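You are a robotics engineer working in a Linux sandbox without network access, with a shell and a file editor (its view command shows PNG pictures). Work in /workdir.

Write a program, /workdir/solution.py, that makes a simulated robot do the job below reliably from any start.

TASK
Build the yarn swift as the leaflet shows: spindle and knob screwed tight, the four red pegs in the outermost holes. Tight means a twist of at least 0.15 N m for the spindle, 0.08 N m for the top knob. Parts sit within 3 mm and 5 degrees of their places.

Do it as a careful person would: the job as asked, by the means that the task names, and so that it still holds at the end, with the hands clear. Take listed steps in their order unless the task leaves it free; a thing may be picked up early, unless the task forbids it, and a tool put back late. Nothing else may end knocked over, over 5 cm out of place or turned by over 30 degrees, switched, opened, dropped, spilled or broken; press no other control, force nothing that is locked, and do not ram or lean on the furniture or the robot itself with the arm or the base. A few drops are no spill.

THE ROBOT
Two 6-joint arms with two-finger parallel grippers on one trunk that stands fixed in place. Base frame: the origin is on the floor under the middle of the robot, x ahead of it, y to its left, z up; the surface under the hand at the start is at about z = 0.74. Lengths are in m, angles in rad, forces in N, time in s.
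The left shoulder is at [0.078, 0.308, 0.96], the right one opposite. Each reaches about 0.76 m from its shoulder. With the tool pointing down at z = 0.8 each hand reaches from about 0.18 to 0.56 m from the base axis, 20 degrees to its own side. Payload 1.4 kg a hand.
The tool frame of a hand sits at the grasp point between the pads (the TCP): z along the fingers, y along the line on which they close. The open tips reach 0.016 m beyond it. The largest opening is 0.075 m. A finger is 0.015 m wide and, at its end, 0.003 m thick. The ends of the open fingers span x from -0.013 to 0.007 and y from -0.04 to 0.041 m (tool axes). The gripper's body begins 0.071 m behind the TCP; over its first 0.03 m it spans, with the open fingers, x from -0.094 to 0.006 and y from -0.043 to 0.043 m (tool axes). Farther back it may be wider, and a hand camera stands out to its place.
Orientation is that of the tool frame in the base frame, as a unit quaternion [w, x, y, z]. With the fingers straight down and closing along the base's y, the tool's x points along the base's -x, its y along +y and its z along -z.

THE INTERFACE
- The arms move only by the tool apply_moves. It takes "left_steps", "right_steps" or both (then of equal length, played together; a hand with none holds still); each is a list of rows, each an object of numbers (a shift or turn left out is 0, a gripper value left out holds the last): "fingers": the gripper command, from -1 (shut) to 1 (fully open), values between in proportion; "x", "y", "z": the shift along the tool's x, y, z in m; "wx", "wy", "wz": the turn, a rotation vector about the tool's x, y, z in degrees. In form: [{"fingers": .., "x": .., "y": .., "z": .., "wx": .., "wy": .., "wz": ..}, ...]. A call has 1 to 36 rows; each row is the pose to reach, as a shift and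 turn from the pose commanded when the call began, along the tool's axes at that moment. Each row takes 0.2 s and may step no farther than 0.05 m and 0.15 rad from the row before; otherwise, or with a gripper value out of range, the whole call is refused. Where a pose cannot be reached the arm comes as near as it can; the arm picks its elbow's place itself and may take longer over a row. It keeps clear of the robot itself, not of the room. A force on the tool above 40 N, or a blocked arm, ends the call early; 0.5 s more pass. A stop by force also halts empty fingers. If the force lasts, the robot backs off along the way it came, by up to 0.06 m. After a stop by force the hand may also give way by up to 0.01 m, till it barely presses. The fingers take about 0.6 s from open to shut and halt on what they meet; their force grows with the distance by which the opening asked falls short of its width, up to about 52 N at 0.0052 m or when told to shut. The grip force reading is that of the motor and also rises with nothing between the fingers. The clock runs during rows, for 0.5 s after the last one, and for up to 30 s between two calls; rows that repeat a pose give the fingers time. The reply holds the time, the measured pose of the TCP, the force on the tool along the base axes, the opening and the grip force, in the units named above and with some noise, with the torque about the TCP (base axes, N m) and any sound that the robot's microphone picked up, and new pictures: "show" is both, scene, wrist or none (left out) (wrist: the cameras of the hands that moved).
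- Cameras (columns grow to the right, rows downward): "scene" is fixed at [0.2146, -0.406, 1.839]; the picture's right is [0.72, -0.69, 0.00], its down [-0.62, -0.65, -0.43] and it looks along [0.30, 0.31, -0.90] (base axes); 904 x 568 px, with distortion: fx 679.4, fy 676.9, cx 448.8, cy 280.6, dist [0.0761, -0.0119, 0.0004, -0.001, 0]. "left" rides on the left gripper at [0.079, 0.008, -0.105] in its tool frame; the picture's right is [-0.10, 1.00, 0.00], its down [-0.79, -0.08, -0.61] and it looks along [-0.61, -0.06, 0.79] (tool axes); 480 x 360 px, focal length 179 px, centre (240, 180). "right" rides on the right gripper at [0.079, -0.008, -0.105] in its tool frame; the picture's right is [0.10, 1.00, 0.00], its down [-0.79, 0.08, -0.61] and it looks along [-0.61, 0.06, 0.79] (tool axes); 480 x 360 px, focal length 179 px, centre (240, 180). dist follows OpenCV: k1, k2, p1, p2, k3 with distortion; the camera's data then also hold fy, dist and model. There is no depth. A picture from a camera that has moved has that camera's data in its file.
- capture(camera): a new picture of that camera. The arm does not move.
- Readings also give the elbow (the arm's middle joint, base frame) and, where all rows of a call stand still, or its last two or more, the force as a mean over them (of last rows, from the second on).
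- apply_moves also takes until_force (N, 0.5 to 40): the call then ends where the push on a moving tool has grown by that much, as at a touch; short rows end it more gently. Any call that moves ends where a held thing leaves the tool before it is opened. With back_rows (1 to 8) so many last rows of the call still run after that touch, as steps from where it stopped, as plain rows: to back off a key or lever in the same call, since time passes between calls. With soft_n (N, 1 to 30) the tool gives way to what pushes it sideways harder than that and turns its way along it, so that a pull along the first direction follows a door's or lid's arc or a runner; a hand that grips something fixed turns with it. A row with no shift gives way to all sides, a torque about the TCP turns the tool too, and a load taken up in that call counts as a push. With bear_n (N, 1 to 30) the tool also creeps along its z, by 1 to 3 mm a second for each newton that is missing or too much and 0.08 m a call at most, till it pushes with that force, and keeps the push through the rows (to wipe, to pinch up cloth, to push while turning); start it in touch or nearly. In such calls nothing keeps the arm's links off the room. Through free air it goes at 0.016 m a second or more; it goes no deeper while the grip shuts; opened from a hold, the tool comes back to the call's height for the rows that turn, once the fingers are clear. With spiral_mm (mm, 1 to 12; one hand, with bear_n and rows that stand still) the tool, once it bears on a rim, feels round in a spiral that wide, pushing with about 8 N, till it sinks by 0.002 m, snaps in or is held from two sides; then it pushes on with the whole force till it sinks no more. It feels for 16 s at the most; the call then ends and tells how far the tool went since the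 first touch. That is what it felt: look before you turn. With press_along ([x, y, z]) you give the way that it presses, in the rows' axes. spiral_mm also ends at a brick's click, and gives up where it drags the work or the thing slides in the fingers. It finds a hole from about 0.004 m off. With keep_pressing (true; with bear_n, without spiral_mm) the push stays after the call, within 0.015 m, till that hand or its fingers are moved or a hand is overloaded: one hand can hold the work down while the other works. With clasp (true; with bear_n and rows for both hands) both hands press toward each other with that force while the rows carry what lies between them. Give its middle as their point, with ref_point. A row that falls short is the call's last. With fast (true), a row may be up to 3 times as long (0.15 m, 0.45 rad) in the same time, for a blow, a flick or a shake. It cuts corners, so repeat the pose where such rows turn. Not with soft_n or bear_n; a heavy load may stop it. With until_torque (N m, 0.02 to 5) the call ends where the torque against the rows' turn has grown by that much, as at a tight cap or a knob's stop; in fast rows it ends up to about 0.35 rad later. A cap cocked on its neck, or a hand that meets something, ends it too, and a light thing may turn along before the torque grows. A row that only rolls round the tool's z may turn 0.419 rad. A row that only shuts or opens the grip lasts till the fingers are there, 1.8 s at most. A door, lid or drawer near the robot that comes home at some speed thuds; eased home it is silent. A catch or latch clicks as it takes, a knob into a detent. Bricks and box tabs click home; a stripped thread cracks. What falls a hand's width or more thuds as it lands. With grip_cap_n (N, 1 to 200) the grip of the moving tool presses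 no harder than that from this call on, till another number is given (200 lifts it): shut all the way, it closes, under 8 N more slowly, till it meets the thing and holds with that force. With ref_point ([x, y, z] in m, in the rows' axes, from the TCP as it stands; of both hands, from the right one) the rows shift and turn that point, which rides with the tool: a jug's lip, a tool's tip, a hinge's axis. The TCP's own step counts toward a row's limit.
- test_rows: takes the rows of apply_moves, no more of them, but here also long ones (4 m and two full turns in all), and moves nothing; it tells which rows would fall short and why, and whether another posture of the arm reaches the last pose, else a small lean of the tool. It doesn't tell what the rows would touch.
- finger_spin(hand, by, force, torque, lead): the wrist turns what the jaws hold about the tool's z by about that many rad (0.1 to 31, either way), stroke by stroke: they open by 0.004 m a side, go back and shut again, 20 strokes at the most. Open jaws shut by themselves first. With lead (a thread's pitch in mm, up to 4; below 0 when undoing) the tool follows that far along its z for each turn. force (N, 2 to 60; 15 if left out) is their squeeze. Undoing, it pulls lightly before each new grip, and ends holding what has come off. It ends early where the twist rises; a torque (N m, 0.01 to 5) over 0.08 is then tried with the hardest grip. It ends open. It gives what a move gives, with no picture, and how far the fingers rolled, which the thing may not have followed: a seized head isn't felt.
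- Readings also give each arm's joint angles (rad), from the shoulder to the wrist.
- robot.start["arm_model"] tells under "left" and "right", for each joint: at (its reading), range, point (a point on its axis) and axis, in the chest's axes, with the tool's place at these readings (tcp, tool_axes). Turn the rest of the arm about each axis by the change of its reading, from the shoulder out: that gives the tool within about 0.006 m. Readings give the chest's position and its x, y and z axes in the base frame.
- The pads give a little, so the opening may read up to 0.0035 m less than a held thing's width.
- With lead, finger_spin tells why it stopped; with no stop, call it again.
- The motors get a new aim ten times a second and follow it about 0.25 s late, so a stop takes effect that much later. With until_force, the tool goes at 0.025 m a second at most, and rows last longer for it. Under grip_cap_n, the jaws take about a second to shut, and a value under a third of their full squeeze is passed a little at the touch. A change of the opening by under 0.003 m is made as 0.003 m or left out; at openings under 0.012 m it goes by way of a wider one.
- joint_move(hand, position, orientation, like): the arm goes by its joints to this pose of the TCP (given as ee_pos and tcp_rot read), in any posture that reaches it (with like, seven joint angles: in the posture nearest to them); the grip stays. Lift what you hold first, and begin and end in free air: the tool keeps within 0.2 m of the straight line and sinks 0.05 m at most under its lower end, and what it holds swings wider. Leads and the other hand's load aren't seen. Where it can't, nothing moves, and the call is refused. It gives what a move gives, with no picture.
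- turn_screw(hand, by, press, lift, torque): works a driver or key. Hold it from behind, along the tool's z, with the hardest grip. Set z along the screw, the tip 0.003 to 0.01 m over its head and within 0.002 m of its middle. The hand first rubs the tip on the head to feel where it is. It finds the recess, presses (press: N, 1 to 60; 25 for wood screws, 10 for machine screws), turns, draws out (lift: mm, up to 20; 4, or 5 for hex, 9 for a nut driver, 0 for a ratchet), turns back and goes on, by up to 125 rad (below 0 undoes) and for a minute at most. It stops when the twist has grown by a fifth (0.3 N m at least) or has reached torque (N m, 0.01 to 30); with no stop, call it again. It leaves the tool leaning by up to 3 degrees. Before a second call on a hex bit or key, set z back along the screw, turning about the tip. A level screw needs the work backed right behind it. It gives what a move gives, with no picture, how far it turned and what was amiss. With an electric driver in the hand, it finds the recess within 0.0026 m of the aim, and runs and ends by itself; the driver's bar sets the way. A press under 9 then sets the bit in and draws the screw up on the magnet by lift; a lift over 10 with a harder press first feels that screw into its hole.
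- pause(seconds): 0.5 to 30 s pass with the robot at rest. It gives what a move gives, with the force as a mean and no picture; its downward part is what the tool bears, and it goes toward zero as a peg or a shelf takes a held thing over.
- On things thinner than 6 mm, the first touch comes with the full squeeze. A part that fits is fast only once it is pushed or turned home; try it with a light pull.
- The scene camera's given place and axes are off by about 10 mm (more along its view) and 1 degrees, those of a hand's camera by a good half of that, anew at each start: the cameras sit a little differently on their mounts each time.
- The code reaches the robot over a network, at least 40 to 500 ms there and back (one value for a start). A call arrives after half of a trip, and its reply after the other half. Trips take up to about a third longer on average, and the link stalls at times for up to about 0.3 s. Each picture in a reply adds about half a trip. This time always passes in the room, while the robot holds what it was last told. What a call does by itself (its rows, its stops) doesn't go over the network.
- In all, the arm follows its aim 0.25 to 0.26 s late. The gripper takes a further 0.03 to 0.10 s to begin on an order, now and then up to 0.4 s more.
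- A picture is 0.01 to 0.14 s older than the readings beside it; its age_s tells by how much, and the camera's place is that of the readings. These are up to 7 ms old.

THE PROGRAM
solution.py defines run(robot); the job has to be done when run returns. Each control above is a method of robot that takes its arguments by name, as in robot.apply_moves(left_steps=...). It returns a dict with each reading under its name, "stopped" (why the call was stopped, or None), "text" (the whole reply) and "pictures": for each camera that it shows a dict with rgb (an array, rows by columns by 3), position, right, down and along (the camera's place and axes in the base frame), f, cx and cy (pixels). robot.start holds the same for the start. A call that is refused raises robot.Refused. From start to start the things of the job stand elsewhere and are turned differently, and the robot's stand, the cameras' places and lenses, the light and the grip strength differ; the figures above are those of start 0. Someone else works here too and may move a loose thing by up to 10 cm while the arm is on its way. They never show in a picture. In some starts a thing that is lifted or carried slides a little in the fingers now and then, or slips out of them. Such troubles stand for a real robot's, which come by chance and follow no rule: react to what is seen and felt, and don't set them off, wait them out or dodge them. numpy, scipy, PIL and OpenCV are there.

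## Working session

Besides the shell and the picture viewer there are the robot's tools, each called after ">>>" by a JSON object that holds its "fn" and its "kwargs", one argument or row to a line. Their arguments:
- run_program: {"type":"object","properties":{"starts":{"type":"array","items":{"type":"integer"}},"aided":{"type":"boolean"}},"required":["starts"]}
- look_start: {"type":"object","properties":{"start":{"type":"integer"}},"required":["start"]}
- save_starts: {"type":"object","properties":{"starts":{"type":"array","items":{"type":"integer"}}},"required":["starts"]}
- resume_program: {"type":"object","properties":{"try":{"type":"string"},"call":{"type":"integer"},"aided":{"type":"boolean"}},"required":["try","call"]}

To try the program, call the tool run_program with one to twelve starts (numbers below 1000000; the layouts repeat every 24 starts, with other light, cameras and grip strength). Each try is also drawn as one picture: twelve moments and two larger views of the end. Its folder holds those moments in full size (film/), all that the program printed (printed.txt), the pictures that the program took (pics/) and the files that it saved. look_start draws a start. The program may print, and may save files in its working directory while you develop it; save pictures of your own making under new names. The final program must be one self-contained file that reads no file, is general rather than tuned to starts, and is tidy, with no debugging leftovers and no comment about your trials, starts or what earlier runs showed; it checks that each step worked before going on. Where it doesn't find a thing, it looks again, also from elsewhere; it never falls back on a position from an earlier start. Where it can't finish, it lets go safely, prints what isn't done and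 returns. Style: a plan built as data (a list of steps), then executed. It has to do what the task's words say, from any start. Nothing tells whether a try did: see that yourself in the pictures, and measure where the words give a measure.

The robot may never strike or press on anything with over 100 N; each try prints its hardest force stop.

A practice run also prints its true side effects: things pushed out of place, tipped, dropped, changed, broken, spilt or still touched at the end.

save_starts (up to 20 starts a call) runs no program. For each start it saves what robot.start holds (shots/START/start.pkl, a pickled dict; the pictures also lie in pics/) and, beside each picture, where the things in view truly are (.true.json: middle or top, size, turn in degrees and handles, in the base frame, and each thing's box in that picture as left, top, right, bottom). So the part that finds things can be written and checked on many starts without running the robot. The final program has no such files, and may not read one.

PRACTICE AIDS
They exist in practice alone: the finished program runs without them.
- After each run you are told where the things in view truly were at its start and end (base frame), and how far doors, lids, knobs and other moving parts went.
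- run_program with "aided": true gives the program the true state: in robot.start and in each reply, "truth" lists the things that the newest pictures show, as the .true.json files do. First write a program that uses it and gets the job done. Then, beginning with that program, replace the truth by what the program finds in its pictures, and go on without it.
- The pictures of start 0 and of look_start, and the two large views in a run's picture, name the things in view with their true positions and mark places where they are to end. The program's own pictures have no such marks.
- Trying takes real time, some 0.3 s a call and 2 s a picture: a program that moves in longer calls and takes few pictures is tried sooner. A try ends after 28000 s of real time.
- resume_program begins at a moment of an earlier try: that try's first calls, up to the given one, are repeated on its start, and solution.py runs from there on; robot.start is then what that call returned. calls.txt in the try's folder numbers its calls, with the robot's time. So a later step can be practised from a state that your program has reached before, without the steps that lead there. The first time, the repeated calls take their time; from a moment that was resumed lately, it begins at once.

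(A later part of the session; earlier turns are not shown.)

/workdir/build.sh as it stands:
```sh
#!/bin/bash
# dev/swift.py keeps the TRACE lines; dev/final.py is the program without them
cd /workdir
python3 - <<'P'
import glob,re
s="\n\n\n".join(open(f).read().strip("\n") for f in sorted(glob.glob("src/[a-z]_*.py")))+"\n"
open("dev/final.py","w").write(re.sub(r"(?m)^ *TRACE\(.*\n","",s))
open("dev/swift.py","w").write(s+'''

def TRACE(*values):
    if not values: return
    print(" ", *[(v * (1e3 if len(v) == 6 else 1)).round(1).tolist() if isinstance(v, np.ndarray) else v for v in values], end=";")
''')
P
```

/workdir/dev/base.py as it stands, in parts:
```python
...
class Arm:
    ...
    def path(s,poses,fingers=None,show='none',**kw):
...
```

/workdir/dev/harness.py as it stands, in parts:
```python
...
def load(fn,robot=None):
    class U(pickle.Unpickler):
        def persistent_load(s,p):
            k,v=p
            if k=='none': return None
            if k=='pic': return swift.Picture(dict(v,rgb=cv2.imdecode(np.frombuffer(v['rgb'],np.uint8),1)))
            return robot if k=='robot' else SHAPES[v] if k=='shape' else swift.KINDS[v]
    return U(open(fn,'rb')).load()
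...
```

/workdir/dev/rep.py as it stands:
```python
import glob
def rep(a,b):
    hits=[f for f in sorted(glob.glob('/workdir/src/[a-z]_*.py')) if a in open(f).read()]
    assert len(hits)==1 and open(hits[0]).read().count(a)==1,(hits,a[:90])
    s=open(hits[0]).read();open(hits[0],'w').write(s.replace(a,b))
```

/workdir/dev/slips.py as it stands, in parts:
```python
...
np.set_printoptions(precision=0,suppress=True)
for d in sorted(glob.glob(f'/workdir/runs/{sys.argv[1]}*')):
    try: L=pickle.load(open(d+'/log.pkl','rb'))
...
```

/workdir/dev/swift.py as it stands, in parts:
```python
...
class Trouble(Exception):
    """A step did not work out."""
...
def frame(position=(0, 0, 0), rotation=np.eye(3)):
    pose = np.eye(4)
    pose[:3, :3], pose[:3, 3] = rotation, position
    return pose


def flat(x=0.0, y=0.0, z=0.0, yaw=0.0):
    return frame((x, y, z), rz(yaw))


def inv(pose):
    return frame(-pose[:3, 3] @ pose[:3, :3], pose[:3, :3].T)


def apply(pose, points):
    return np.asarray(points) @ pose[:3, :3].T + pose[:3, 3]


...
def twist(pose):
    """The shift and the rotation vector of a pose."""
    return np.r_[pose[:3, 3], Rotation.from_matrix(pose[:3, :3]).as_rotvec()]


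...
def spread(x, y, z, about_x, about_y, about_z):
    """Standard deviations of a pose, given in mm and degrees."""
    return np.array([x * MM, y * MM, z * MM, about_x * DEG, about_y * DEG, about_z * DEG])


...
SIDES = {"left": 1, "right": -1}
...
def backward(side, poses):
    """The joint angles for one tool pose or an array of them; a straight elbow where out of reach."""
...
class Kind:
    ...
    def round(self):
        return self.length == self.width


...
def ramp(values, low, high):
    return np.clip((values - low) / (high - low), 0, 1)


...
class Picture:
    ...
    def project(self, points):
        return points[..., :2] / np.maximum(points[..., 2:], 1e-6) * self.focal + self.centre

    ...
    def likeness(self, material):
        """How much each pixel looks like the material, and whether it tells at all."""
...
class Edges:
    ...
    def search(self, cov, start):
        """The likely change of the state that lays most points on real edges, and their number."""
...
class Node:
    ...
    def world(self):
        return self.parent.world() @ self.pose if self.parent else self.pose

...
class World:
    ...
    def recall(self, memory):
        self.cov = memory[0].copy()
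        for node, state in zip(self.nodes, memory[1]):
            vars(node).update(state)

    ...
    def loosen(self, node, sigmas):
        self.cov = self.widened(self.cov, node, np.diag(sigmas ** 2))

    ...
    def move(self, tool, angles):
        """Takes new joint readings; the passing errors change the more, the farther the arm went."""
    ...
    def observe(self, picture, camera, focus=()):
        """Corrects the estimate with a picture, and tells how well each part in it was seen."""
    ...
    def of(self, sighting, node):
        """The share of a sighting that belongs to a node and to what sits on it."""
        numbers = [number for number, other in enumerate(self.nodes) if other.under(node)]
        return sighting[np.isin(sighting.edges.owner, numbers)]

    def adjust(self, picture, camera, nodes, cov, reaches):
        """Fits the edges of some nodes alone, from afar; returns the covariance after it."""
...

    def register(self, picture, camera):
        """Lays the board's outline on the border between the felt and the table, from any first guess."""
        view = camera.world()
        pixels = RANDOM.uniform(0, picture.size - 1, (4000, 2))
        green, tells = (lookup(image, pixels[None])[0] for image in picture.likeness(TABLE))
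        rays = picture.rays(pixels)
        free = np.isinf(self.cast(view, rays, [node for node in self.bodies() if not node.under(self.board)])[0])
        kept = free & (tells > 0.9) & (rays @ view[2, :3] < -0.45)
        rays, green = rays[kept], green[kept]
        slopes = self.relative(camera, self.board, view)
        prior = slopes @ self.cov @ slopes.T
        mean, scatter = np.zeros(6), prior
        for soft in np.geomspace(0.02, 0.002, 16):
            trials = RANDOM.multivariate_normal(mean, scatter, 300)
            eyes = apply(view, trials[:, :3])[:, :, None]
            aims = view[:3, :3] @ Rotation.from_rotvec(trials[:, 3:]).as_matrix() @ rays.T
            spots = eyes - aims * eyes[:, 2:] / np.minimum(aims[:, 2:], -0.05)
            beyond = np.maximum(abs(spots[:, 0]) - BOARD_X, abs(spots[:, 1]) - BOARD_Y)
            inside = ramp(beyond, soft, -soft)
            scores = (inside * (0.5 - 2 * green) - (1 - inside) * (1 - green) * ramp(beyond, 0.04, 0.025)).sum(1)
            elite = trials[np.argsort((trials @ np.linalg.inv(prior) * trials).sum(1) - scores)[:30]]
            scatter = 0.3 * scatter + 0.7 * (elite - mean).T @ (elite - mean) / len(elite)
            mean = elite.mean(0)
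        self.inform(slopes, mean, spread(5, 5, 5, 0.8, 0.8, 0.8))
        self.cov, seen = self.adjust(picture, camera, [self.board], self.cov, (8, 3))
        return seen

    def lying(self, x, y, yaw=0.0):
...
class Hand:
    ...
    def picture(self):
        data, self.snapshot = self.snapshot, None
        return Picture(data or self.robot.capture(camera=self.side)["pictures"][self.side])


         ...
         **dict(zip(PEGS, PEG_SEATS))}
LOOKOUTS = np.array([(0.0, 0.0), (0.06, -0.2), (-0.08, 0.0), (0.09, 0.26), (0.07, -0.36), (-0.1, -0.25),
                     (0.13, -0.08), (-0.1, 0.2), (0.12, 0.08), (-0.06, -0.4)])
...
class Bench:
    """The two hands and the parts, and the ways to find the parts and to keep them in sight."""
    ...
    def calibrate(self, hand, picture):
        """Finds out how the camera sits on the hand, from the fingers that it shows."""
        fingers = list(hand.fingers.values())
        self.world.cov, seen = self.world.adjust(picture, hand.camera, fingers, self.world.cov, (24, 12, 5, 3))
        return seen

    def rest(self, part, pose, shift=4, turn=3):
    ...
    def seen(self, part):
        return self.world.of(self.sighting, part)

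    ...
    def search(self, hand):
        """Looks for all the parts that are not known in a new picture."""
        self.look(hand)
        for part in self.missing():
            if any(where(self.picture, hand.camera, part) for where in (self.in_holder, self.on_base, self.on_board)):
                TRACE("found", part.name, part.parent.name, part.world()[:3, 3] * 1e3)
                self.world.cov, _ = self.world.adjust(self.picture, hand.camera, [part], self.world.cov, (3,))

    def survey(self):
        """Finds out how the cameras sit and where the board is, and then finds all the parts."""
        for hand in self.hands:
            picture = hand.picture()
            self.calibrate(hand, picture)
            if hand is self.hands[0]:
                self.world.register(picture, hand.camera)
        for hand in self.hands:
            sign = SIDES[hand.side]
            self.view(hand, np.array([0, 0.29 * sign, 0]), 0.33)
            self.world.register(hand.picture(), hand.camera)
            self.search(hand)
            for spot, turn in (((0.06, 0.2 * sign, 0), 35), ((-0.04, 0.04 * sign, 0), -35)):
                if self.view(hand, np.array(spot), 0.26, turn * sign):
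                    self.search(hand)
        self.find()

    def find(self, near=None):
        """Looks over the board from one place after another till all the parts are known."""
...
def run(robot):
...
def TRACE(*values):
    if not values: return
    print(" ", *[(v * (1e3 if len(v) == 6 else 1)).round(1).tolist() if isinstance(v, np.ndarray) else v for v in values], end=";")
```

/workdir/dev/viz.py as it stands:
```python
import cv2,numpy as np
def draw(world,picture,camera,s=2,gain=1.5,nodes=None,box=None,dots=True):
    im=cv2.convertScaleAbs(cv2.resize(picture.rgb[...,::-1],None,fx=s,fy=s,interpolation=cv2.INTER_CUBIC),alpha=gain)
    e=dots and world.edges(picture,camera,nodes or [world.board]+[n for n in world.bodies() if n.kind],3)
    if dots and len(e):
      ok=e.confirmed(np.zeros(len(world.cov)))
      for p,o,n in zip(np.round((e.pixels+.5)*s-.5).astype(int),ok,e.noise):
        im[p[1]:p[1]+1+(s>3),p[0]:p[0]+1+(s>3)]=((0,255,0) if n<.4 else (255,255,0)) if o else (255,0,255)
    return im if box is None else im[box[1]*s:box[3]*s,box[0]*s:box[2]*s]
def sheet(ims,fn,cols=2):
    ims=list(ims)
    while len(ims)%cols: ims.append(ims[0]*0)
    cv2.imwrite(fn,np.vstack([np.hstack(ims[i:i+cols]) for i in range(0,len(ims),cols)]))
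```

View /workdir/runs/045_start110/film.png

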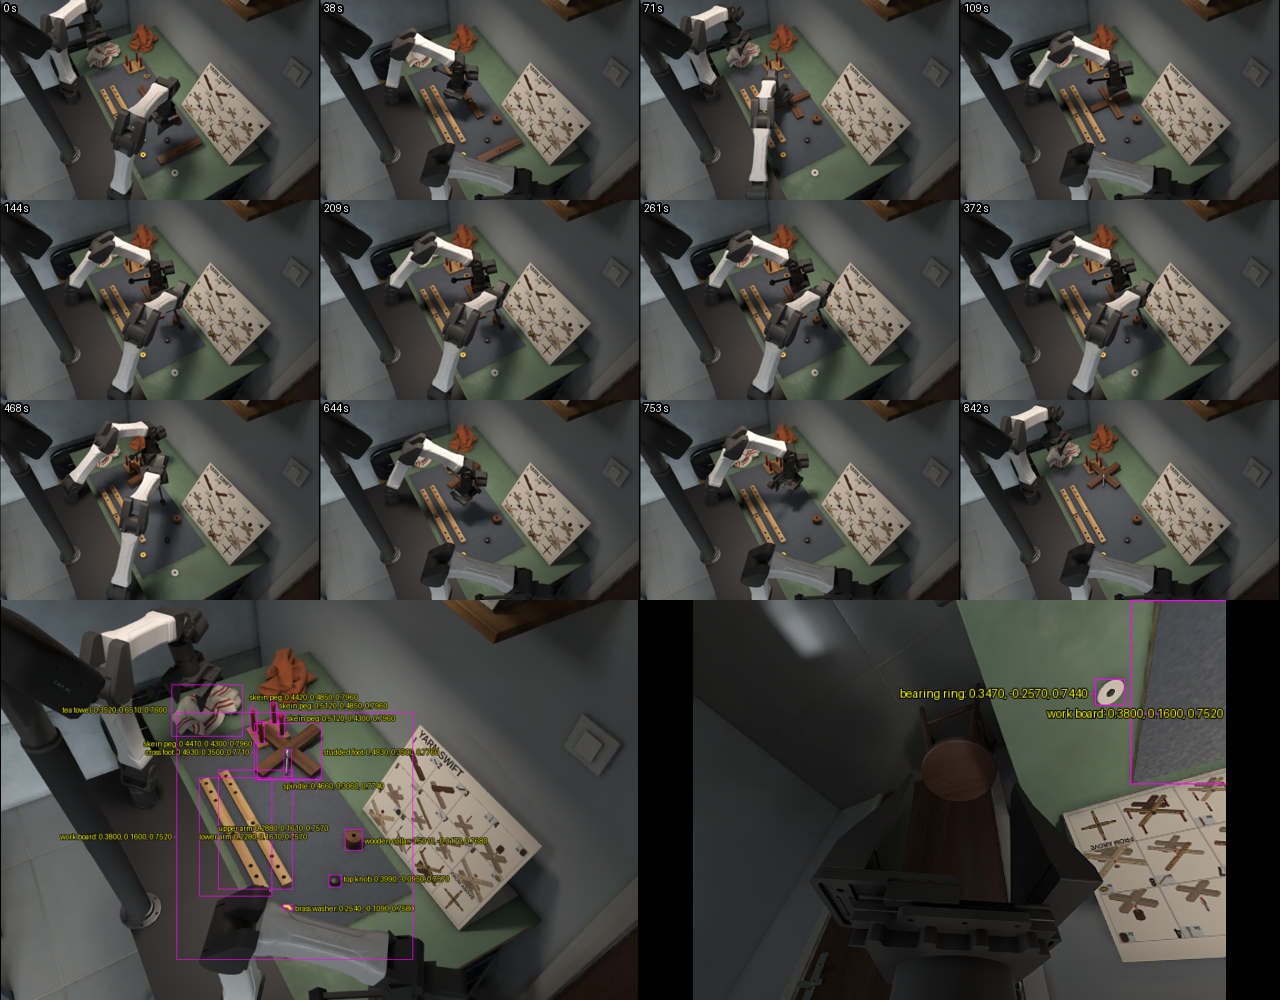

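>>> {"fn": "run_program", "kwargs": {
  "starts": [101,109,110],
  "aided": true
}}

```text
start 101: the program ran to its end; ended at 620 s after 115 calls; force stops 0; side effects: none; picture: runs/046_start101/film.png
truly, at the start (base frame, m): studded foot middle [0.537, 0.06, 0.763], turned -91.0 degrees; cross foot middle [0.519, -0.275, 0.758], turned -1.0 degrees; wooden collar middle [0.473, -0.052, 0.768], turned -4.0 degrees; bearing ring middle [0.51, -0.366, 0.744], turned -124.0 degrees; lower arm middle [0.33, 0.065, 0.757], turned -91.0 degrees; upper arm middle [0.39, 0.064, 0.757], turned -91.0 degrees; brass washer middle [0.35, -0.206, 0.758], turned -91.0 degrees; skein peg middle [0.62, 0.383, 0.796], turned -91.0 degrees; skein peg middle [0.551, 0.385, 0.796], turned -91.0 degrees; skein peg middle [0.619, 0.328, 0.796], turned -91.0 degrees; skein peg middle [0.549, 0.33, 0.796], turned -91.0 degrees; spindle middle [0.617, 0.248, 0.788], turned -91.0 degrees; top knob middle [0.496, -0.194, 0.757], turned -91.0 degrees; tea towel middle [0.452, 0.551, 0.76], its own corners [[0.495, 0.538, 0.741], [0.531, 0.658, 0.742], [0.454, 0.638, 0.742], [0.337, 0.494, 0.741]], 24% lying open; work board middle [0.482, 0.061, 0.752], turned -91.0 degrees
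truly, at the end (base frame, m): studded foot middle [0.537, 0.06, 0.763], turned -91.0 degrees; cross foot middle [0.519, -0.275, 0.758], turned -1.0 degrees; bearing ring middle [0.51, -0.366, 0.744], turned -124.0 degrees; lower arm middle [0.33, 0.065, 0.757], turned -91.0 degrees; upper arm middle [0.39, 0.064, 0.757], turned -91.0 degrees; brass washer middle [0.35, -0.206, 0.758], turned -91.0 degrees; skein peg middle [0.62, 0.383, 0.796], turned -91.0 degrees; skein peg middle [0.551, 0.385, 0.796], turned -91.0 degrees; skein peg middle [0.619, 0.328, 0.796], turned -91.0 degrees; skein peg middle [0.549, 0.33, 0.796], turned -91.0 degrees; spindle middle [0.617, 0.248, 0.788], turned -91.0 degrees; top knob middle [0.496, -0.194, 0.757], turned -91.0 degrees; tea towel middle [0.452, 0.551, 0.76], its own corners [[0.495, 0.538, 0.741], [0.531, 0.658, 0.742], [0.454, 0.638, 0.742], [0.337, 0.494, 0.741]], 24% lying open
!! 0 @57 not found: lower arm, spindle, peg 3, peg 4 in survey>find [([537, 60, 763], -91.0, 0)]
!! 0 @111 not found: lower arm, spindle in recover>find [([537, 60, 763], -91.0, 0)]
GAVE UP at find the parts
LEFT
0@111/422s

start 109: the program ran to its end; ended at 125 s after 50 calls; force stops 0; side effects: none; picture: runs/046_start109/film.png
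truly, at the start (base frame, m): studded foot middle [0.489, 0.056, 0.763], turned -90.0 degrees; cross foot middle [0.427, -0.303, 0.758], turned 17.0 degrees; wooden collar middle [0.563, -0.145, 0.768], turned -90.0 degrees; bearing ring middle [0.553, -0.21, 0.752], turned -90.0 degrees; lower arm middle [0.282, 0.057, 0.757], turned -90.0 degrees; upper arm middle [0.342, 0.057, 0.757], turned -90.0 degrees; brass washer middle [0.308, -0.213, 0.758], turned -90.0 degrees; skein peg middle [0.566, 0.38, 0.796], turned -90.0 degrees; skein peg middle [0.496, 0.381, 0.796], turned -90.0 degrees; skein peg middle [0.566, 0.325, 0.796], turned -90.0 degrees; skein peg middle [0.496, 0.326, 0.796], turned -90.0 degrees; spindle middle [0.565, 0.245, 0.788], turned -90.0 degrees; top knob middle [0.453, -0.199, 0.757], turned -90.0 degrees; tea towel middle [0.402, 0.551, 0.76], its own corners [[0.445, 0.538, 0.741], [0.481, 0.658, 0.742], [0.404, 0.638, 0.742], [0.287, 0.494, 0.741]], 24% lying open; work board middle [0.434, 0.056, 0.752], turned -90.0 degrees
truly, at the end (base frame, m): studded foot middle [0.489, 0.055, 0.763], turned -90.0 degrees; cross foot middle [0.489, 0.055, 0.758], turned 0.0 degrees; wooden collar middle [0.563, -0.145, 0.768], turned -90.0 degrees; bearing ring middle [0.553, -0.21, 0.752], turned -90.0 degrees; upper arm middle [0.342, 0.057, 0.757], turned -90.0 degrees; brass washer middle [0.308, -0.213, 0.758], turned -90.0 degrees; skein peg middle [0.496, 0.381, 0.796], turned -90.0 degrees; skein peg middle [0.496, 0.326, 0.796], turned -90.0 degrees; spindle middle [0.489, 0.055, 0.814], turned -111.0 degrees; top knob middle [0.453, -0.199, 0.757], turned -90.0 degrees; work board middle [0.434, 0.056, 0.752], turned -90.0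 degrees; swift leaflet middle [0.745, -0.29, 0.873], turned -90.0 degrees
0@11/27s 1@28/53s 2@50/86s

start 110: the program ran to its end; ended at 190 s after 79 calls; force stops 0; side effects: none; picture: runs/046_start110/film.png
truly, at the start (base frame, m): studded foot middle [0.435, 0.16, 0.763], turned -90.0 degrees; cross foot middle [0.424, -0.175, 0.758], turned 0.0 degrees; wooden collar middle [0.501, -0.017, 0.768], turned 33.0 degrees; bearing ring middle [0.347, -0.257, 0.744], turned 179.0 degrees; lower arm middle [0.228, 0.161, 0.757], turned -90.0 degrees; upper arm middle [0.288, 0.161, 0.757], turned -90.0 degrees; brass washer middle [0.254, -0.109, 0.758], turned -90.0 degrees; skein peg middle [0.512, 0.485, 0.796], turned -90.0 degrees; skein peg middle [0.442, 0.485, 0.796], turned -90.0 degrees; skein peg middle [0.511, 0.43, 0.796], turned -90.0 degrees; skein peg middle [0.441, 0.43, 0.796], turned -90.0 degrees; spindle middle [0.511, 0.35, 0.788], turned -90.0 degrees; top knob middle [0.399, -0.095, 0.757], turned -90.0 degrees; tea towel middle [0.352, 0.651, 0.76], its own corners [[0.395, 0.638, 0.741], [0.431, 0.758, 0.742], [0.354, 0.738, 0.742], [0.237, 0.594, 0.741]], 24% lying open; work board middle [0.38, 0.16, 0.752], turned -90.0 degrees; swift leaflet middle [0.688, -0.136, 0.873], turned -88.0 degrees
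truly, at the end (base frame, m): studded foot middle [0.433, 0.159, 0.763], turned -91.0 degrees; cross foot middle [0.433, 0.159, 0.758], turned 0.0 degrees; wooden collar middle [0.501, -0.017, 0.768], turned 33.0 degrees; bearing ring middle [0.347, -0.257, 0.744], turned 179.0 degrees; lower arm middle [0.228, 0.161, 0.757], turned -90.0 degrees; upper arm middle [0.288, 0.161, 0.757], turned -90.0 degrees; brass washer middle [0.254, -0.109, 0.758], turned -90.0 degrees; skein peg middle [0.512, 0.485, 0.796], turned -90.0 degrees; skein peg middle [0.442, 0.485, 0.796], turned -90.0 degrees; skein peg middle [0.511, 0.43, 0.796], turned -90.0 degrees; skein peg middle [0.441, 0.43, 0.796], turned -90.0 degrees; spindle middle [0.433, 0.159, 0.814], turned -121.0 degrees; top knob middle [0.399, -0.095, 0.757], turned -90.0 degrees; work board middle [0.38, 0.161, 0.752], turned -90.0 degrees; swift leaflet middle [0.688, -0.136, 0.873], turned -88.0 degrees
0@11/29s 1@65/128s 2@79/157s
```

```bash
cd /workdir && head -40 runs/046_start101/trace.txt | cut -c1-260; python3 dev/show.py 046_start101 3 4 5 8 9 10 12 13 14 -c 3
```

```text
== 0 find the parts @0 t=0
   look[3] 0.07
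  found ring board [149.8, -434.8, -8.0];   look[4] 0.38
  found upper arm board [13.8, 11.0, 0.0];  found collar board [139.4, -116.4, 0.0];   look[5] 0.66
  found studded foot board [214.8, -11.2, -8.0];   look[8] 0.16
   look[9] 0.03
   look[10] 0.51
   look[11] 0.43
  STRAYED studded foot;   look[13] 0.51
  found cross foot board [167.1, -338.5, 0.0];  found knob board [151.3, -256.2, 0.0];   look[15] 0.70
   look[16] 0.01
   look[18] 0.84
   look[19] 0.44
   look[20] 0.62
   look[22] 0.16
   look[23] 0.19
   look[25] 0.64
   look[27] 0.26
  found washer board [7.9, -263.6, 0.0];  STRAYED washer;   look[29] 0.76
  STRAYED washer;   look[31] 0.39
   look[32] 0.02
  found peg 1 board [204.2, 318.2, -8.0];   look[34] 0.60
  STRAYED washer;   look[35] 0.63
   look[36] 0.71
   look[38] 0.21
   look[39] 0.02
   look[41] 0.33
   look[43] 0.74
  STRAYED washer;   look[45] 0.81
  STRAYED studded foot;   look[47] 0.70
   look[48] 0.07
  found peg 2 board [286.5, 310.0, -8.0];  STRAYED studded foot;   look[50] 0.69
  STRAYED washer;   look[51] 0.73
  STRAYED collar;   look[52] 0.70
   look[54] 0.04
   look[55] 0.54
  STRAYED washer;   look[57] 0.78
!! 0 @57 not found: lower arm, spindle, peg 3, peg 4 in survey>find [([537, 60, 763], -91.0, 0)]

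3 {}
4 {'ring': (55, 0.76)}
5 {'upper arm': (167, 0.77), 'collar': (91, 0.85)}
8 {'studded foot': (57, 0.0), 'upper arm': (169, 0.39), 'collar': (92, 0.12)}
9 {'studded foot': (121, 0.09), 'upper arm': (169, 0.04)}
10 {'studded foot': (113, 0.7), 'upper arm': (200, 0.55)}
  STRAYED collar;11 {'studded foot': (54, 0.83), 'upper arm': (206, 0.67), 'collar': (38, 0.97)}
  STRAYED studded foot;13 {'studded foot': (26, 0.88), 'upper arm': (214, 0.74), 'collar': (68, 0.84), 'ring': (89, 0.8)}
  STRAYED studded foot;13 {'studded foot': (26, 0.92), 'upper arm': (215, 0.74), 'collar': (68, 0.84), 'ring': (90, 0.8)}
```

View /workdir/tmp/w.png

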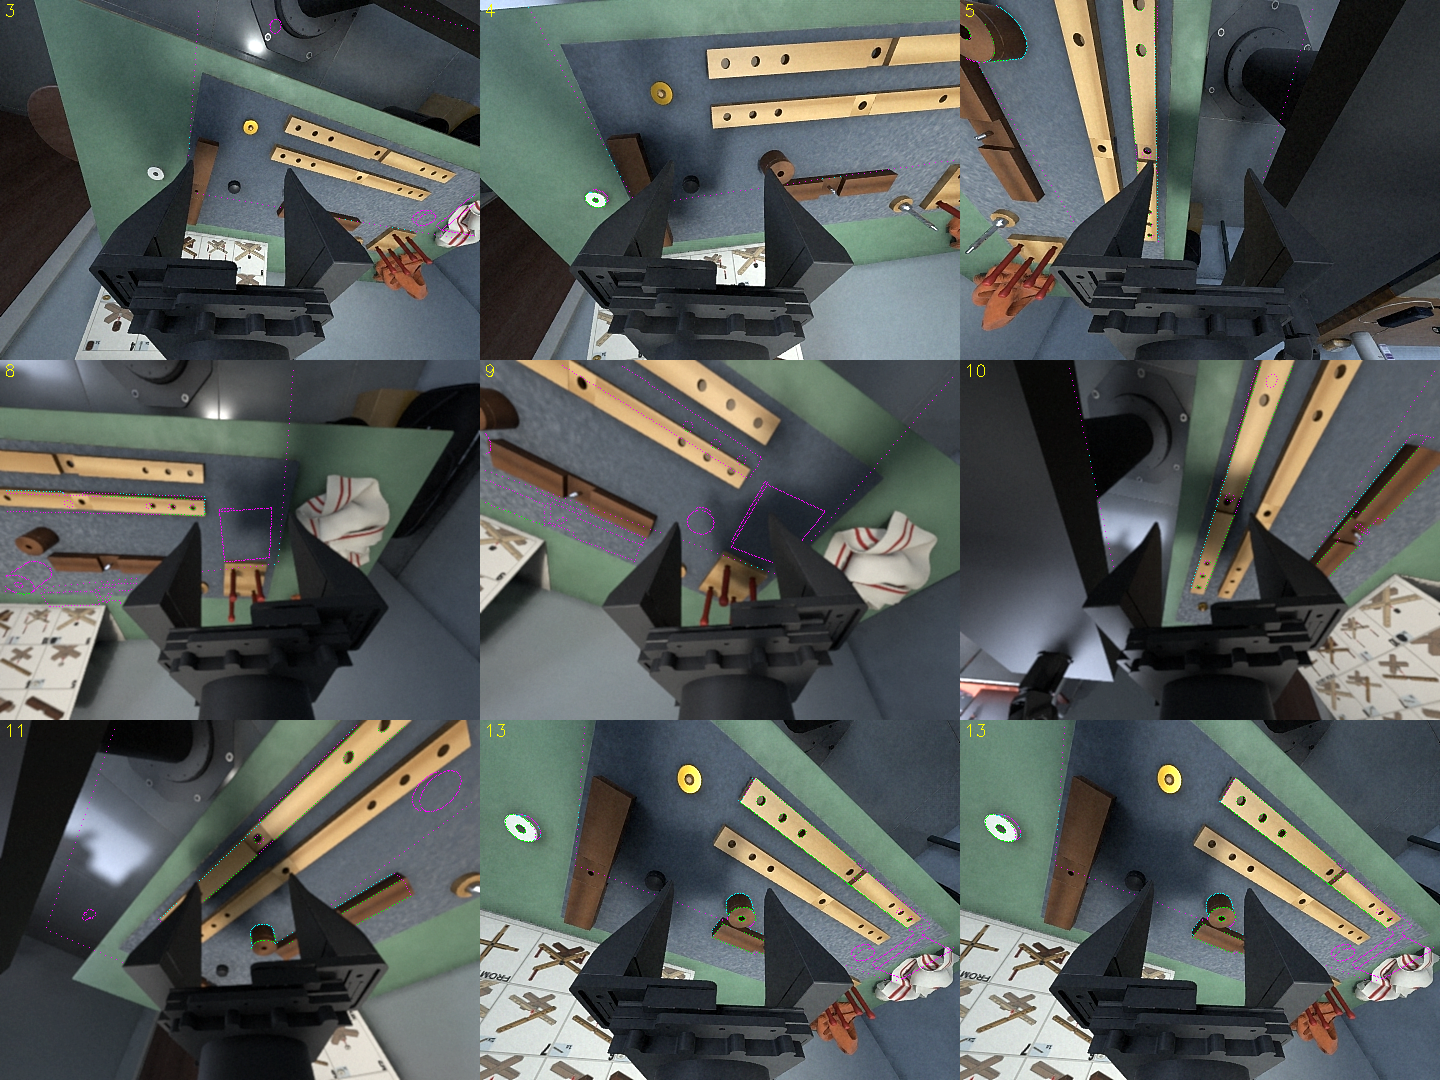

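```bash
cd /workdir && ls shots | tr '\n' ' '; ls dev; cat dev/viz.py
```

```text
0 1 10 11 12 13 14 15 16 17 18 19 2 20 21 22 23 3 4 5 6 7 8 9 __pycache__
apart.py
base.py
eye.py
final.py
fit0.py
geo.py
harness.py
lint.py
rep.py
resid.py
show.py
slips.py
stats.py
swift.py
tl.py
truth.py
viz.py
wrapper.py
zoom.py
import cv2,numpy as np
def draw(world,picture,camera,s=2,gain=1.5,nodes=None,box=None,dots=True):
    im=cv2.convertScaleAbs(cv2.resize(picture.rgb[...,::-1],None,fx=s,fy=s,interpolation=cv2.INTER_CUBIC),alpha=gain)
    e=dots and world.edges(picture,camera,nodes or [world.board]+[n for n in world.bodies() if n.kind],3)
    if dots and len(e):
      ok=e.confirmed(np.zeros(len(world.cov)))
      for p,o,n in zip(np.round((e.pixels+.5)*s-.5).astype(int),ok,e.noise):
        im[p[1]:p[1]+1+(s>3),p[0]:p[0]+1+(s>3)]=((0,255,0) if n<.4 else (255,255,0)) if o else (255,0,255)
    return im if box is None else im[box[1]*s:box[3]*s,box[0]*s:box[2]*s]
def sheet(ims,fn,cols=2):
    ims=list(ims)
    while len(ims)%cols: ims.append(ims[0]*0)
    cv2.imwrite(fn,np.vstack([np.hstack(ims[i:i+cols]) for i in range(0,len(ims),cols)]))
```

>>> {"fn": "save_starts", "kwargs": {
  "starts": [101,125,149,173,197,221,245,269,293,317,109,110,200,201,202,203,204,205,206,207]
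}}

```text
shots/101: start.pkl, pics/000_scene.true.json, pics/000_right.true.json, pics/000_left.true.json
shots/125: start.pkl, pics/000_scene.true.json, pics/000_right.true.json, pics/000_left.true.json
shots/149: start.pkl, pics/000_scene.true.json, pics/000_right.true.json, pics/000_left.true.json
shots/173: start.pkl, pics/000_scene.true.json, pics/000_right.true.json, pics/000_left.true.json
shots/197: start.pkl, pics/000_scene.true.json, pics/000_right.true.json, pics/000_left.true.json
shots/221: start.pkl, pics/000_scene.true.json, pics/000_right.true.json, pics/000_left.true.json
shots/245: start.pkl, pics/000_scene.true.json, pics/000_right.true.json, pics/000_left.true.json
shots/269: start.pkl, pics/000_scene.true.json, pics/000_right.true.json, pics/000_left.true.json
shots/293: start.pkl, pics/000_scene.true.json, pics/000_right.true.json, pics/000_left.true.json
shots/317: start.pkl, pics/000_scene.true.json, pics/000_right.true.json, pics/000_left.true.json
shots/109: start.pkl, pics/000_scene.true.json, pics/000_right.true.json, pics/000_left.true.json
shots/110: start.pkl, pics/000_scene.true.json, pics/000_right.true.json, pics/000_left.true.json
shots/200: start.pkl, pics/000_scene.true.json, pics/000_right.true.json, pics/000_left.true.json
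shots/201: start.pkl, pics/000_scene.true.json, pics/000_right.true.json, pics/000_left.true.json
shots/202: start.pkl, pics/000_scene.true.json, pics/000_right.true.json, pics/000_left.true.json
shots/203: start.pkl, pics/000_scene.true.json, pics/000_right.true.json, pics/000_left.true.json
shots/204: start.pkl, pics/000_scene.true.json, pics/000_right.true.json, pics/000_left.true.json
shots/205: start.pkl, pics/000_scene.true.json, pics/000_right.true.json, pics/000_left.true.json
shots/206: start.pkl, pics/000_scene.true.json, pics/000_right.true.json, pics/000_left.true.json
shots/207: start.pkl, pics/000_scene.true.json, pics/000_right.true.json, pics/000_left.true.json
```

```bash
cd /workdir && cat > dev/reg.py <<'E'
"""first registration on all saved starts"""
import sys,glob,pickle,json;sys.path.insert(0,'/workdir/dev')
import swift as S,numpy as np
from viz import *
from multiprocessing import Pool
class R:
    Refused=Exception
def one(a):
    d,seed=a;S.RANDOM=np.random.default_rng(seed)
    r=R();r.start=pickle.load(open(d+'/start.pkl','rb'));b=S.Bench(r);h=b.hands[0];p=h.picture();b.calibrate(h,p);seen=b.world.register(p,h.camera)
    T=json.load(open(d+'/pics/000_scene.true.json'));T=T['things'] if isinstance(T,dict) else T
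    t=next((t for t in T if t['name']=='work board'),None)
    e=(S.inv(b.world.trunk.world())[:2,3]-t['centre'][:2])*1e3 if t else np.zeros(2)
    hs=b.world.adjust(p,h.camera,[b.world.board,*b.world.holders],b.world.cov,(3,))[1]
    return d,e.round(),seen.count,round(seen.share,2),hs.count,round(hs.share,2),draw(b.world,p,h.camera,1,1.5,[b.world.board,*b.world.holders]),p.likeness(S.TABLE)
if __name__=='__main__':
    out=Pool(8).map(one,[(d,s) for d in sorted(glob.glob('/workdir/shots/*')) for s in range(3)])
    bad=[o for o in out if abs(o[1]).max()>35]
    print(len(out),'bad',len(bad));[print(*o[:6]) for o in bad]
    print('good shares',np.sort([o[3] for o in out if abs(o[1]).max()<=35])[:12],np.sort([o[5] for o in out if abs(o[1]).max()<=35])[:12])
    ims=[]
    for o in list({o[0]:o for o in bad}.values())[:3]: ims+=[o[6],np.dstack([o[7][0]*255,o[7][0]*255,(1-o[7][1])*255]).astype(np.uint8)]
    if ims: sheet(ims,'/workdir/tmp/w.png',2)
E
nproc; OMP_NUM_THREADS=1 python3 dev/reg.py
```

```text
2
132 bad 3
/workdir/shots/101 [-154.  -32.] 71 0.2 261 0.06
/workdir/shots/101 [-176.  -40.] 70 0.34 274 0.12
/workdir/shots/149 [-163.  -25.] 72 0.25 272 0.06
good shares [0.71 0.72 0.72 0.75 0.75 0.78 0.82 0.83 0.83 0.83 0.83 0.83] [0.42 0.43 0.44 0.63 0.63 0.65 0.68 0.68 0.69 0.73 0.74 0.74]
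```

View /workdir/tmp/w.png

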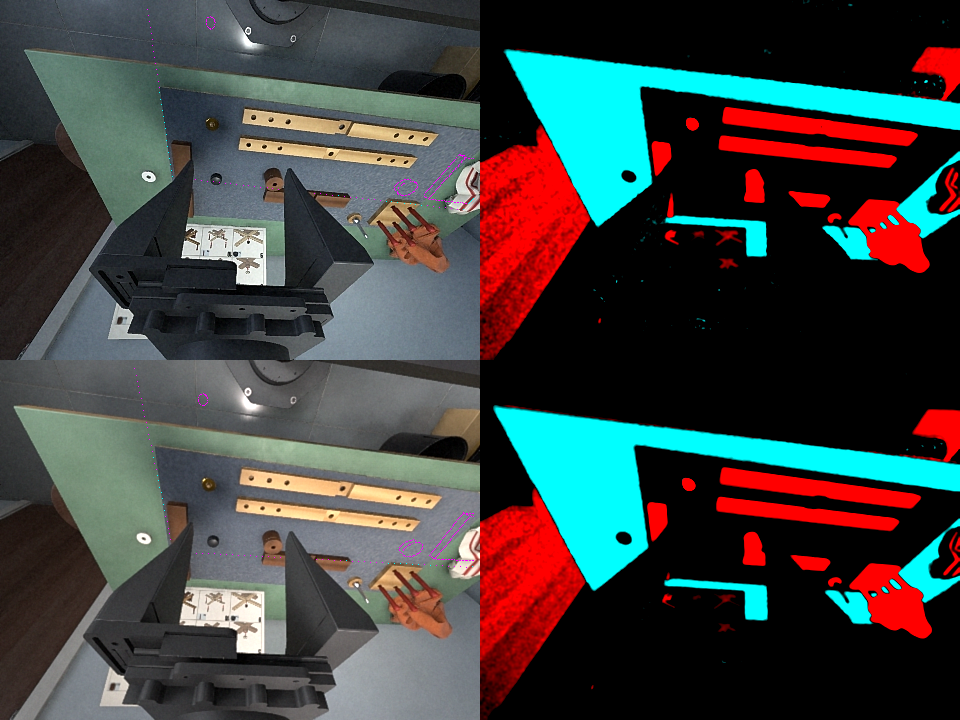

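```bash
cd /workdir && python3 - <<'E'
import sys;sys.path.insert(0,'dev')
from rep import rep
rep('''    def register(self, picture, camera):
        """Lays the board's outline on the border between the felt and the table, from any first guess."""
        view = camera.world()
''','''    def register(self, picture, camera):
        """Finds the board in a picture, from any first guess; tells whether that has worked."""
        memory = self.memory()
        for _ in range(5):
            self.frame_board(picture, camera)
            self.cov, seen = self.adjust(picture, camera, [self.board], self.cov, (8, 3))
            TRACE("register", seen.count, round(seen.share, 2))
            if seen.count >= 25 and seen.share > 0.6:
                return True
            self.recall(memory)
        return False

    def frame_board(self, picture, camera):
        """Lays the board's outline roughly on the border between the felt and the table."""
        view = camera.world()
''')
rep('''        self.cov, seen = self.adjust(picture, camera, [self.board], self.cov, (8, 3))
        return seen
''','')
rep('''            scores = (inside * (0.5 - 2 * green) - (1 - inside) * (1 - green) * ramp(beyond, 0.04, 0.025)).sum(1)
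''','''            scores = (inside * (0.5 - 2 * green) + (1 - inside) * (2 * green - 1) * ramp(beyond, 0.04, 0.025)).sum(1)
''')
rep('''        self.world.cov, seen = self.world.adjust(picture, hand.camera, fingers, self.world.cov, (24, 12, 5, 3))
        return seen
''','''        self.world.cov, _ = self.world.adjust(picture, hand.camera, fingers, self.world.cov, (24, 12, 5, 3))
''')
rep('''            sign = SIDES[hand.side]
            self.view(hand, np.array([0, 0.29 * sign, 0]), 0.33)
            self.world.register(hand.picture(), hand.camera)
            self.search(hand)
            for spot, turn in (((0.06, 0.2 * sign, 0), 35), ((-0.04, 0.04 * sign, 0), -35)):
                if self.view(hand, np.array(spot), 0.26, turn * sign):
                    self.search(hand)
        self.find()
''','''            sign, oriented = SIDES[hand.side], False
            for x, y, distance, turn in OVERVIEWS:
                if self.view(hand, np.array([x, y * sign, 0]), distance, turn * sign):
                    oriented = oriented or self.world.register(hand.picture(), hand.camera)
                    if oriented:
                        self.search(hand)
            if not oriented:
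                raise Trouble(f"the {hand.side} camera does not find the board")
        self.find()
''')
rep('''LOOKOUTS = np.array(''','''# What the left hand looks at first, from how far and turned how; the right one mirrors it.
OVERVIEWS = [(0, 0.29, 0.33, 0), (0.06, 0.2, 0.26, 35), (-0.04, 0.04, 0.26, -35)]
LOOKOUTS = np.array(''')
E
./build.sh; sed -i 's/seen=b.world.register(p,h.camera)/b.world.frame_board(p,h.camera);b.world.cov,seen=b.world.adjust(p,h.camera,[b.world.board],b.world.cov,(8,3))/' dev/reg.py; OMP_NUM_THREADS=1 python3 dev/reg.py; ls runs/045_start109/pics/*.png | sed 's/.*\///;s/.png//' | tr '\n' ' '; awk '/== 2 /{f=1} f' runs/046_start109/trace.txt | cut -c1-200;  awk '/== 2 /{f=1} f' runs/046_start110/trace.txt | cut -c1-200
```

```text
132 bad 0
good shares [0.72 0.72 0.72 0.74 0.74 0.75 0.75 0.77 0.77 0.78 0.78 0.81] [0.36 0.41 0.41 0.44 0.47 0.48 0.53 0.62 0.63 0.63 0.65 0.66]
000_left 000_right 000_scene 002_right 004_right 005_right 007_right 011_left 012_left 013_left 015_left 017_left 020_right 021_right 023_right 025_right 026_right 028_right 033_right 036_right 040_left 041_left 043_left 045_left 047_left 049_left 051_left 055_left 060_left 062_left 063_left 066_right 069_left 072_right 075_left 076_left 077_left 079_left 080_left 085_left 086_left 087_left 088_left 090_left 092_right 095_left 097_left 098_left 102_left 104_left 105_left 106_left 107_left 112_left 113_left 114_left 115_left 116_left 121_left 122_left 123_left 124_left 125_left 128_right 131_left 133_right 134_right 136_right 137_right 139_left 140_left 142_left 143_left 144_left 146_right 149_left == 2 set the spindle on the stud @28 t=53
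  carry left 1.11 False;   look[30] 0.93 spindle 69 0.64
   look[31] 0.91 spindle 86 0.62
   look[32] 0.92 spindle 113 0.82
   look[34] 0.91 spindle 86 0.70 err[-1, 1, 0]t1/1
   look[35] 0.94 studded foot 273 0.98 spindle 82 0.74 err[0, 1, 0]t1/0
   look[36] 0.93 studded foot 290 0.99 spindle 83 0.72 err[-1, 0, 0]t1/0
   look[37] 0.93 studded foot 290 0.97 spindle 80 0.79 err[-1, 0, 0]t1/0
  D;  10.9(2.5,-1.7);  D;   look[40] 0.93 studded foot 289 0.98 spindle 80 0.78 err[-1, 0, 0]t0/1
  11.4(2.4,-1.8);  P;  11.8(-0.4,0.1);  P;  11.7(1.4,-2.0);  R;   look[44] 0.94 studded foot 288 0.99 spindle 80 0.76 err[0, 1, 1]t0/1
  12.8(2.1,1.0);  P;  11.0(-0.6,0.3);  P;   look[47] 0.94 studded foot 293 0.99 spindle 84 0.70 err[0, 1, 0]t0/1
  7.4(0.0,-0.1);   look[50] 0.93 studded foot 328 0.87 spindle 106 0.70
  left [0.5, -0.3, 6.1, -8.3, -20.9, -0.1] 106 0.7;
   truth [([489, 55, 814], -111.0, 0)] foot [([489, 55, 763], -90.0, 0)] studd [-1, 0, 0] spind [-1, 1, 0]
0@11/27s 1@28/53s 2@50/86s
== 2 set the spindle on the stud @65 t=128
  carry left 0.7 False;   look[67] 0.92 spindle 65 0.63
   look[68] 0.94 spindle 80 0.72
   look[69] 0.90 spindle 111 0.84
   look[71] 0.95 spindle 67 0.76 err[-1, 1, 0]t1/1
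   look[72] 0.94 studded foot 262 0.93 spindle 65 0.72 err[0, 2, 0]t0/1
   look[73] 0.91 studded foot 268 0.92 spindle 61 0.59 err[0, 1, 1]t1/0
  D;  11.0(-0.5,0.7);  D;  STRAYED studded foot;   look[76] 0.91 studded foot 276 0.93 spindle 65 0.55 err[-1, 1, 0]t0/0
  6.5(0.0,0.4);   look[79] 0.92 studded foot 329 0.87 spindle 96 0.72
  left [0.5, -0.2, 7.5, -4.9, -29.2, -0.1] 96 0.72;
   truth [([433, 159, 814], -121.0, 0)] foot [([433, 159, 763], -91.0, 0)] studd [-1, 0, 0] spind [-1, 0, 1]
0@11/29s 1@65/128s 2@79/157s
```

```bash
cd /workdir && cat > dev/pics.py <<'E'
"""pics.py run box scale cols n...: crops of a try's own pictures"""
import sys,glob,cv2,numpy as np;sys.path.insert(0,'/workdir/dev')
from viz import sheet
d=glob.glob(f'/workdir/runs/{sys.argv[1]}*')[0];x0,y0,x1,y1=map(int,sys.argv[2].split(','));s=float(sys.argv[3]);ims=[]
for n in sys.argv[5:]:
    f=glob.glob(f'{d}/pics/{int(n):03d}_[lr]*.png')[0];im=cv2.convertScaleAbs(cv2.resize(cv2.imread(f)[y0:y1,x0:x1],None,fx=s,fy=s,interpolation=cv2.INTER_CUBIC),alpha=1.6)
    cv2.putText(im,n,(4,16),0,.55,(0,255,255),1);ims.append(im)
sheet(ims,'/workdir/tmp/w.png',int(sys.argv[4]))
E
python3 dev/pics.py 045_start109 150,40,330,240 1.5 5 40 41 43 45 47 49 51 55 60 62 63 69 75 76 77; ls runs/045_start110/pics/*.png | sed 's/.*\///;s/.png//' | tr '\n' ' ' | cut -c1-900
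```

```text
000_left 000_right 000_scene 002_right 004_right 005_right 007_right 011_left 012_left 013_left 015_left 017_left 020_right 021_right 023_right 025_right 026_right 028_right 029_right 035_right 039_right 042_left 043_left 045_left 047_left 049_left 050_left 054_left 060_left 063_left 066_right 067_left 073_left 078_left 083_left 088_right 089_left 094_left 099_left 103_left 108_right 109_left 115_left 116_left 119_left 124_left 128_right 130_left 134_left 139_left 143_right 144_left 149_left 154_left 158_left 163_right 164_left 168_left 173_left 177_left 182_right 183_left 188_left 189_left 190_left 192_left 193_left 195_left 199_left 204_right 205_left 210_left 214_left 218_left 223_right 224_left 226_left 231_left 232_left 233_left 234_left 235_left 243_left 248_left 249_left 250_left 251_left 252_left 253_left 254_left 257_right 258_right 259_right 260_right 262_left 264_left 265_left
```

View /workdir/tmp/w.png

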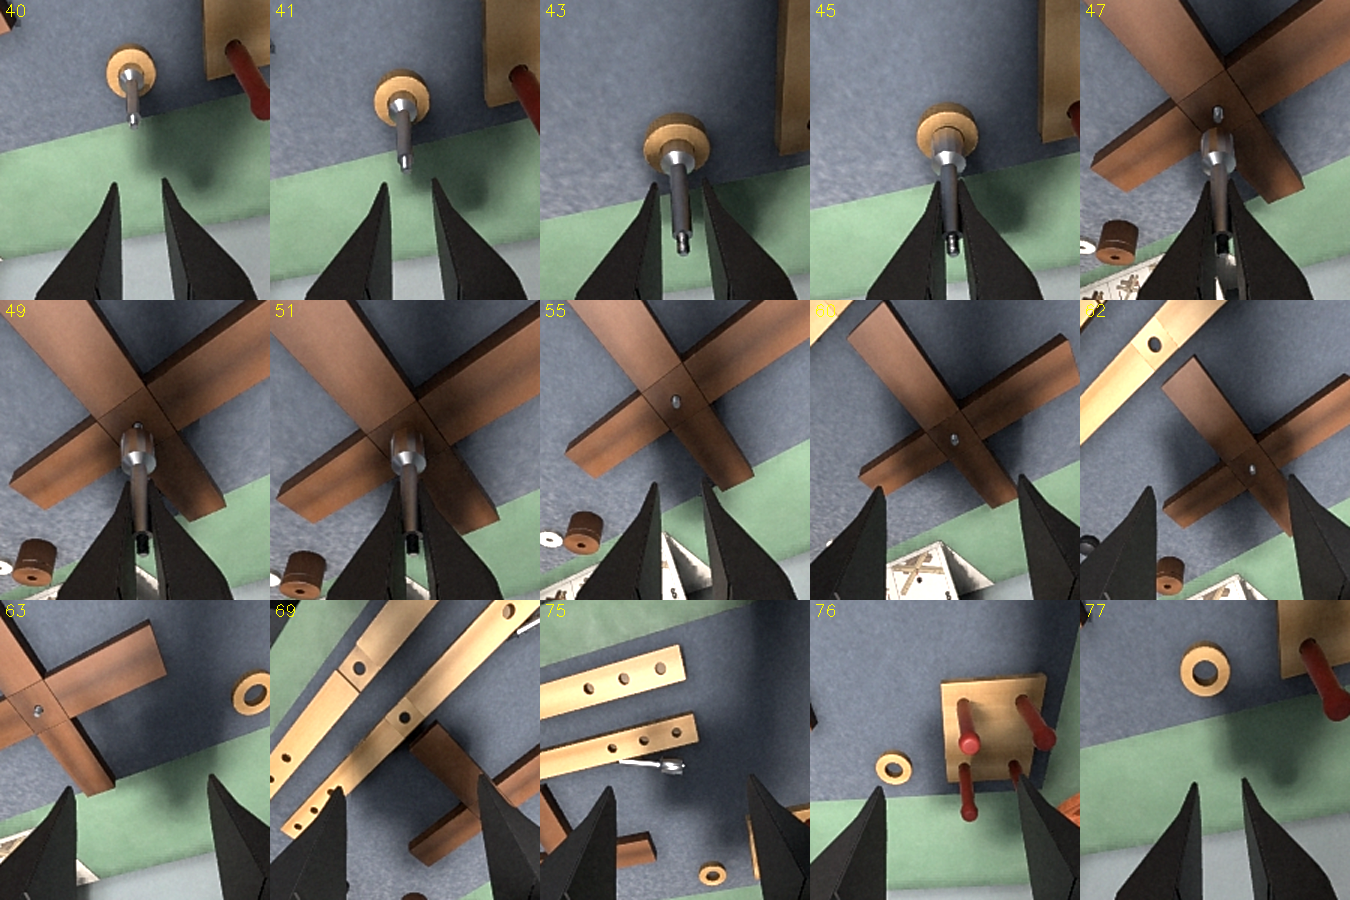

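```bash
cd /workdir && cat runs/045_start109/pics/051_left.json; sed -n 28,42p runs/045_start109/calls.txt | tr '\n' ';'; cat > tmp/t.py <<'E'
import sys,json,glob;sys.path.insert(0,'dev')
from harness import *
from swift import *
from viz import *
def camera(f):
    j=json.load(open(f));return frame(j['position'],np.c_[j['right'],j['down'],j['along']]),j
def redo(dev,n,run,pics):
    W,pic,cam,focus=load(f'runs/{dev}/obs/{n:04d}.pkl');W.observe(pic,cam,focus);tool=cam.parent;ims=[]
    st=pickle.load(open(f'shots/{run[-3:]}/start.pkl','rb'));w,*q=st['left_tcp_rot']
    mount=inv(frame(st['left_ee_pos'],Rotation.from_quat([*q,w]).as_matrix()))@camera(f'runs/{run}/pics/000_left.json')[0]
    sp=next(k for k in W.nodes if k.name=='spindle');ft=next(k for k in W.nodes if k.name=='studded foot')
    for m in pics:
        C,j=camera(f'runs/{run}/pics/{m:03d}_left.json');T=C@inv(mount);W.move(tool,backward('left',T))
        p=Picture(dict(j,rgb=cv2.imread(f'runs/{run}/pics/{m:03d}_left.png')[...,::-1]))
        W.loosen(ft,spread(2,2,0,0,0,2));sp.steady=False;W.loosen(sp,spread(1,1,2,1,1,0));s=W.observe(p,cam,[ft,sp])
        print(m,'tcp',(T[:3,3]*1e3).round(1),'hand',(apply(inv(ft.world()),tool.world()[:3,3])*1e3).round(1),'spindle',(twist(inv(ft.world()@flat(z=.02))@sp.world())[:3]*1e3).round(1),W.of(s,sp).share.round(2))
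        c=p.project(apply(inv(cam.world())@sp.world(),(0,0,.03))).astype(int)
        ims.append(draw(W,p,cam,4,2,[sp,ft],box=[c[0]-30,c[1]-50,c[0]+30,c[1]+60]))
    return ims
ims=redo('046_start109',35,'045_start109',[47,49,51])+redo('046_start110',72,'045_start110',[49,50,54,60,63,67,73,78,83])
sheet(ims,'tmp/w.png',6)
E
python3 tmp/t.py
```

```text
{"position": [0.4041, 0.1063, 0.9206], "right": [0.5836, 0.8118, 0.0191], "down": [0.517, -0.3897, 0.7622], "along": [0.6262, -0.435, -0.6471], "f": 179.4, "cx": 240.0, "cy": 180.0, "age_s": 0.02}28 88.6 s apply_moves;29 90.7 s apply_moves;30 93.0 s apply_moves;31 94.5 s apply_moves;32 96.1 s apply_moves;33 101.4 s apply_moves;34 103.7 s apply_moves;35 105.6 s apply_moves;36 105.7 s capture;37 107.4 s apply_moves;38 109.9 s apply_moves;39 112.1 s apply_moves;40 113.6 s apply_moves;41 115.3 s apply_moves;42 117.5 s apply_moves;47 tcp [488.4  46.8 857. ] hand [ -1.7   1.2 106. ] spindle [-1.3  1.6 35. ] 0.71
49 tcp [489.3  49.4 847.2] hand [-0.8  1.5 97.1] spindle [ 1.7  4.7 25.7] 0.83
51 tcp [486.7  50.2 834. ] hand [ 0.5  3.7 84.4] spindle [ 3.1  7.5 13.8] 0.71
49 tcp [436.4 161.3 857.2] hand [  0.1  -1.3 111.6] spindle [-0.8 -4.  38. ] 0.63
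50 tcp [436.  161.4 842.6] hand [ 0.2 -1.  96.8] spindle [ 0.2 -2.6 22.6] 0.6
54 tcp [435.  161.6 833.5] hand [ 0.6  1.  87.9] spindle [-0.8 -1.8 12.1] 0.62
60 tcp [437.9 161.4 833.9] hand [ 0.5  1.6 88.1] spindle [-1.3 -2.2  8.2] 0.56
63 tcp [440.7 160.5 833.7] hand [ 0.4  1.3 88.1] spindle [ 0.  -0.4  6.5] 0.65
67 tcp [444.8 159.7 834.2] hand [ 0.3  2.1 88.2] spindle [0.1 0.4 7.8] 0.67
73 tcp [445.1 159.2 834.3] hand [ 0.4  2.7 88.3] spindle [0.1 0.6 8.2] 0.56
78 tcp [447.1 158.6 833.9] hand [ 0.3  2.1 88.2] spindle [-0.   0.4  8.3] 0.66
83 tcp [449.8 158.9 834. ] hand [ 0.5  2.1 88. ] spindle [0.  0.2 8.2] 0.63
```

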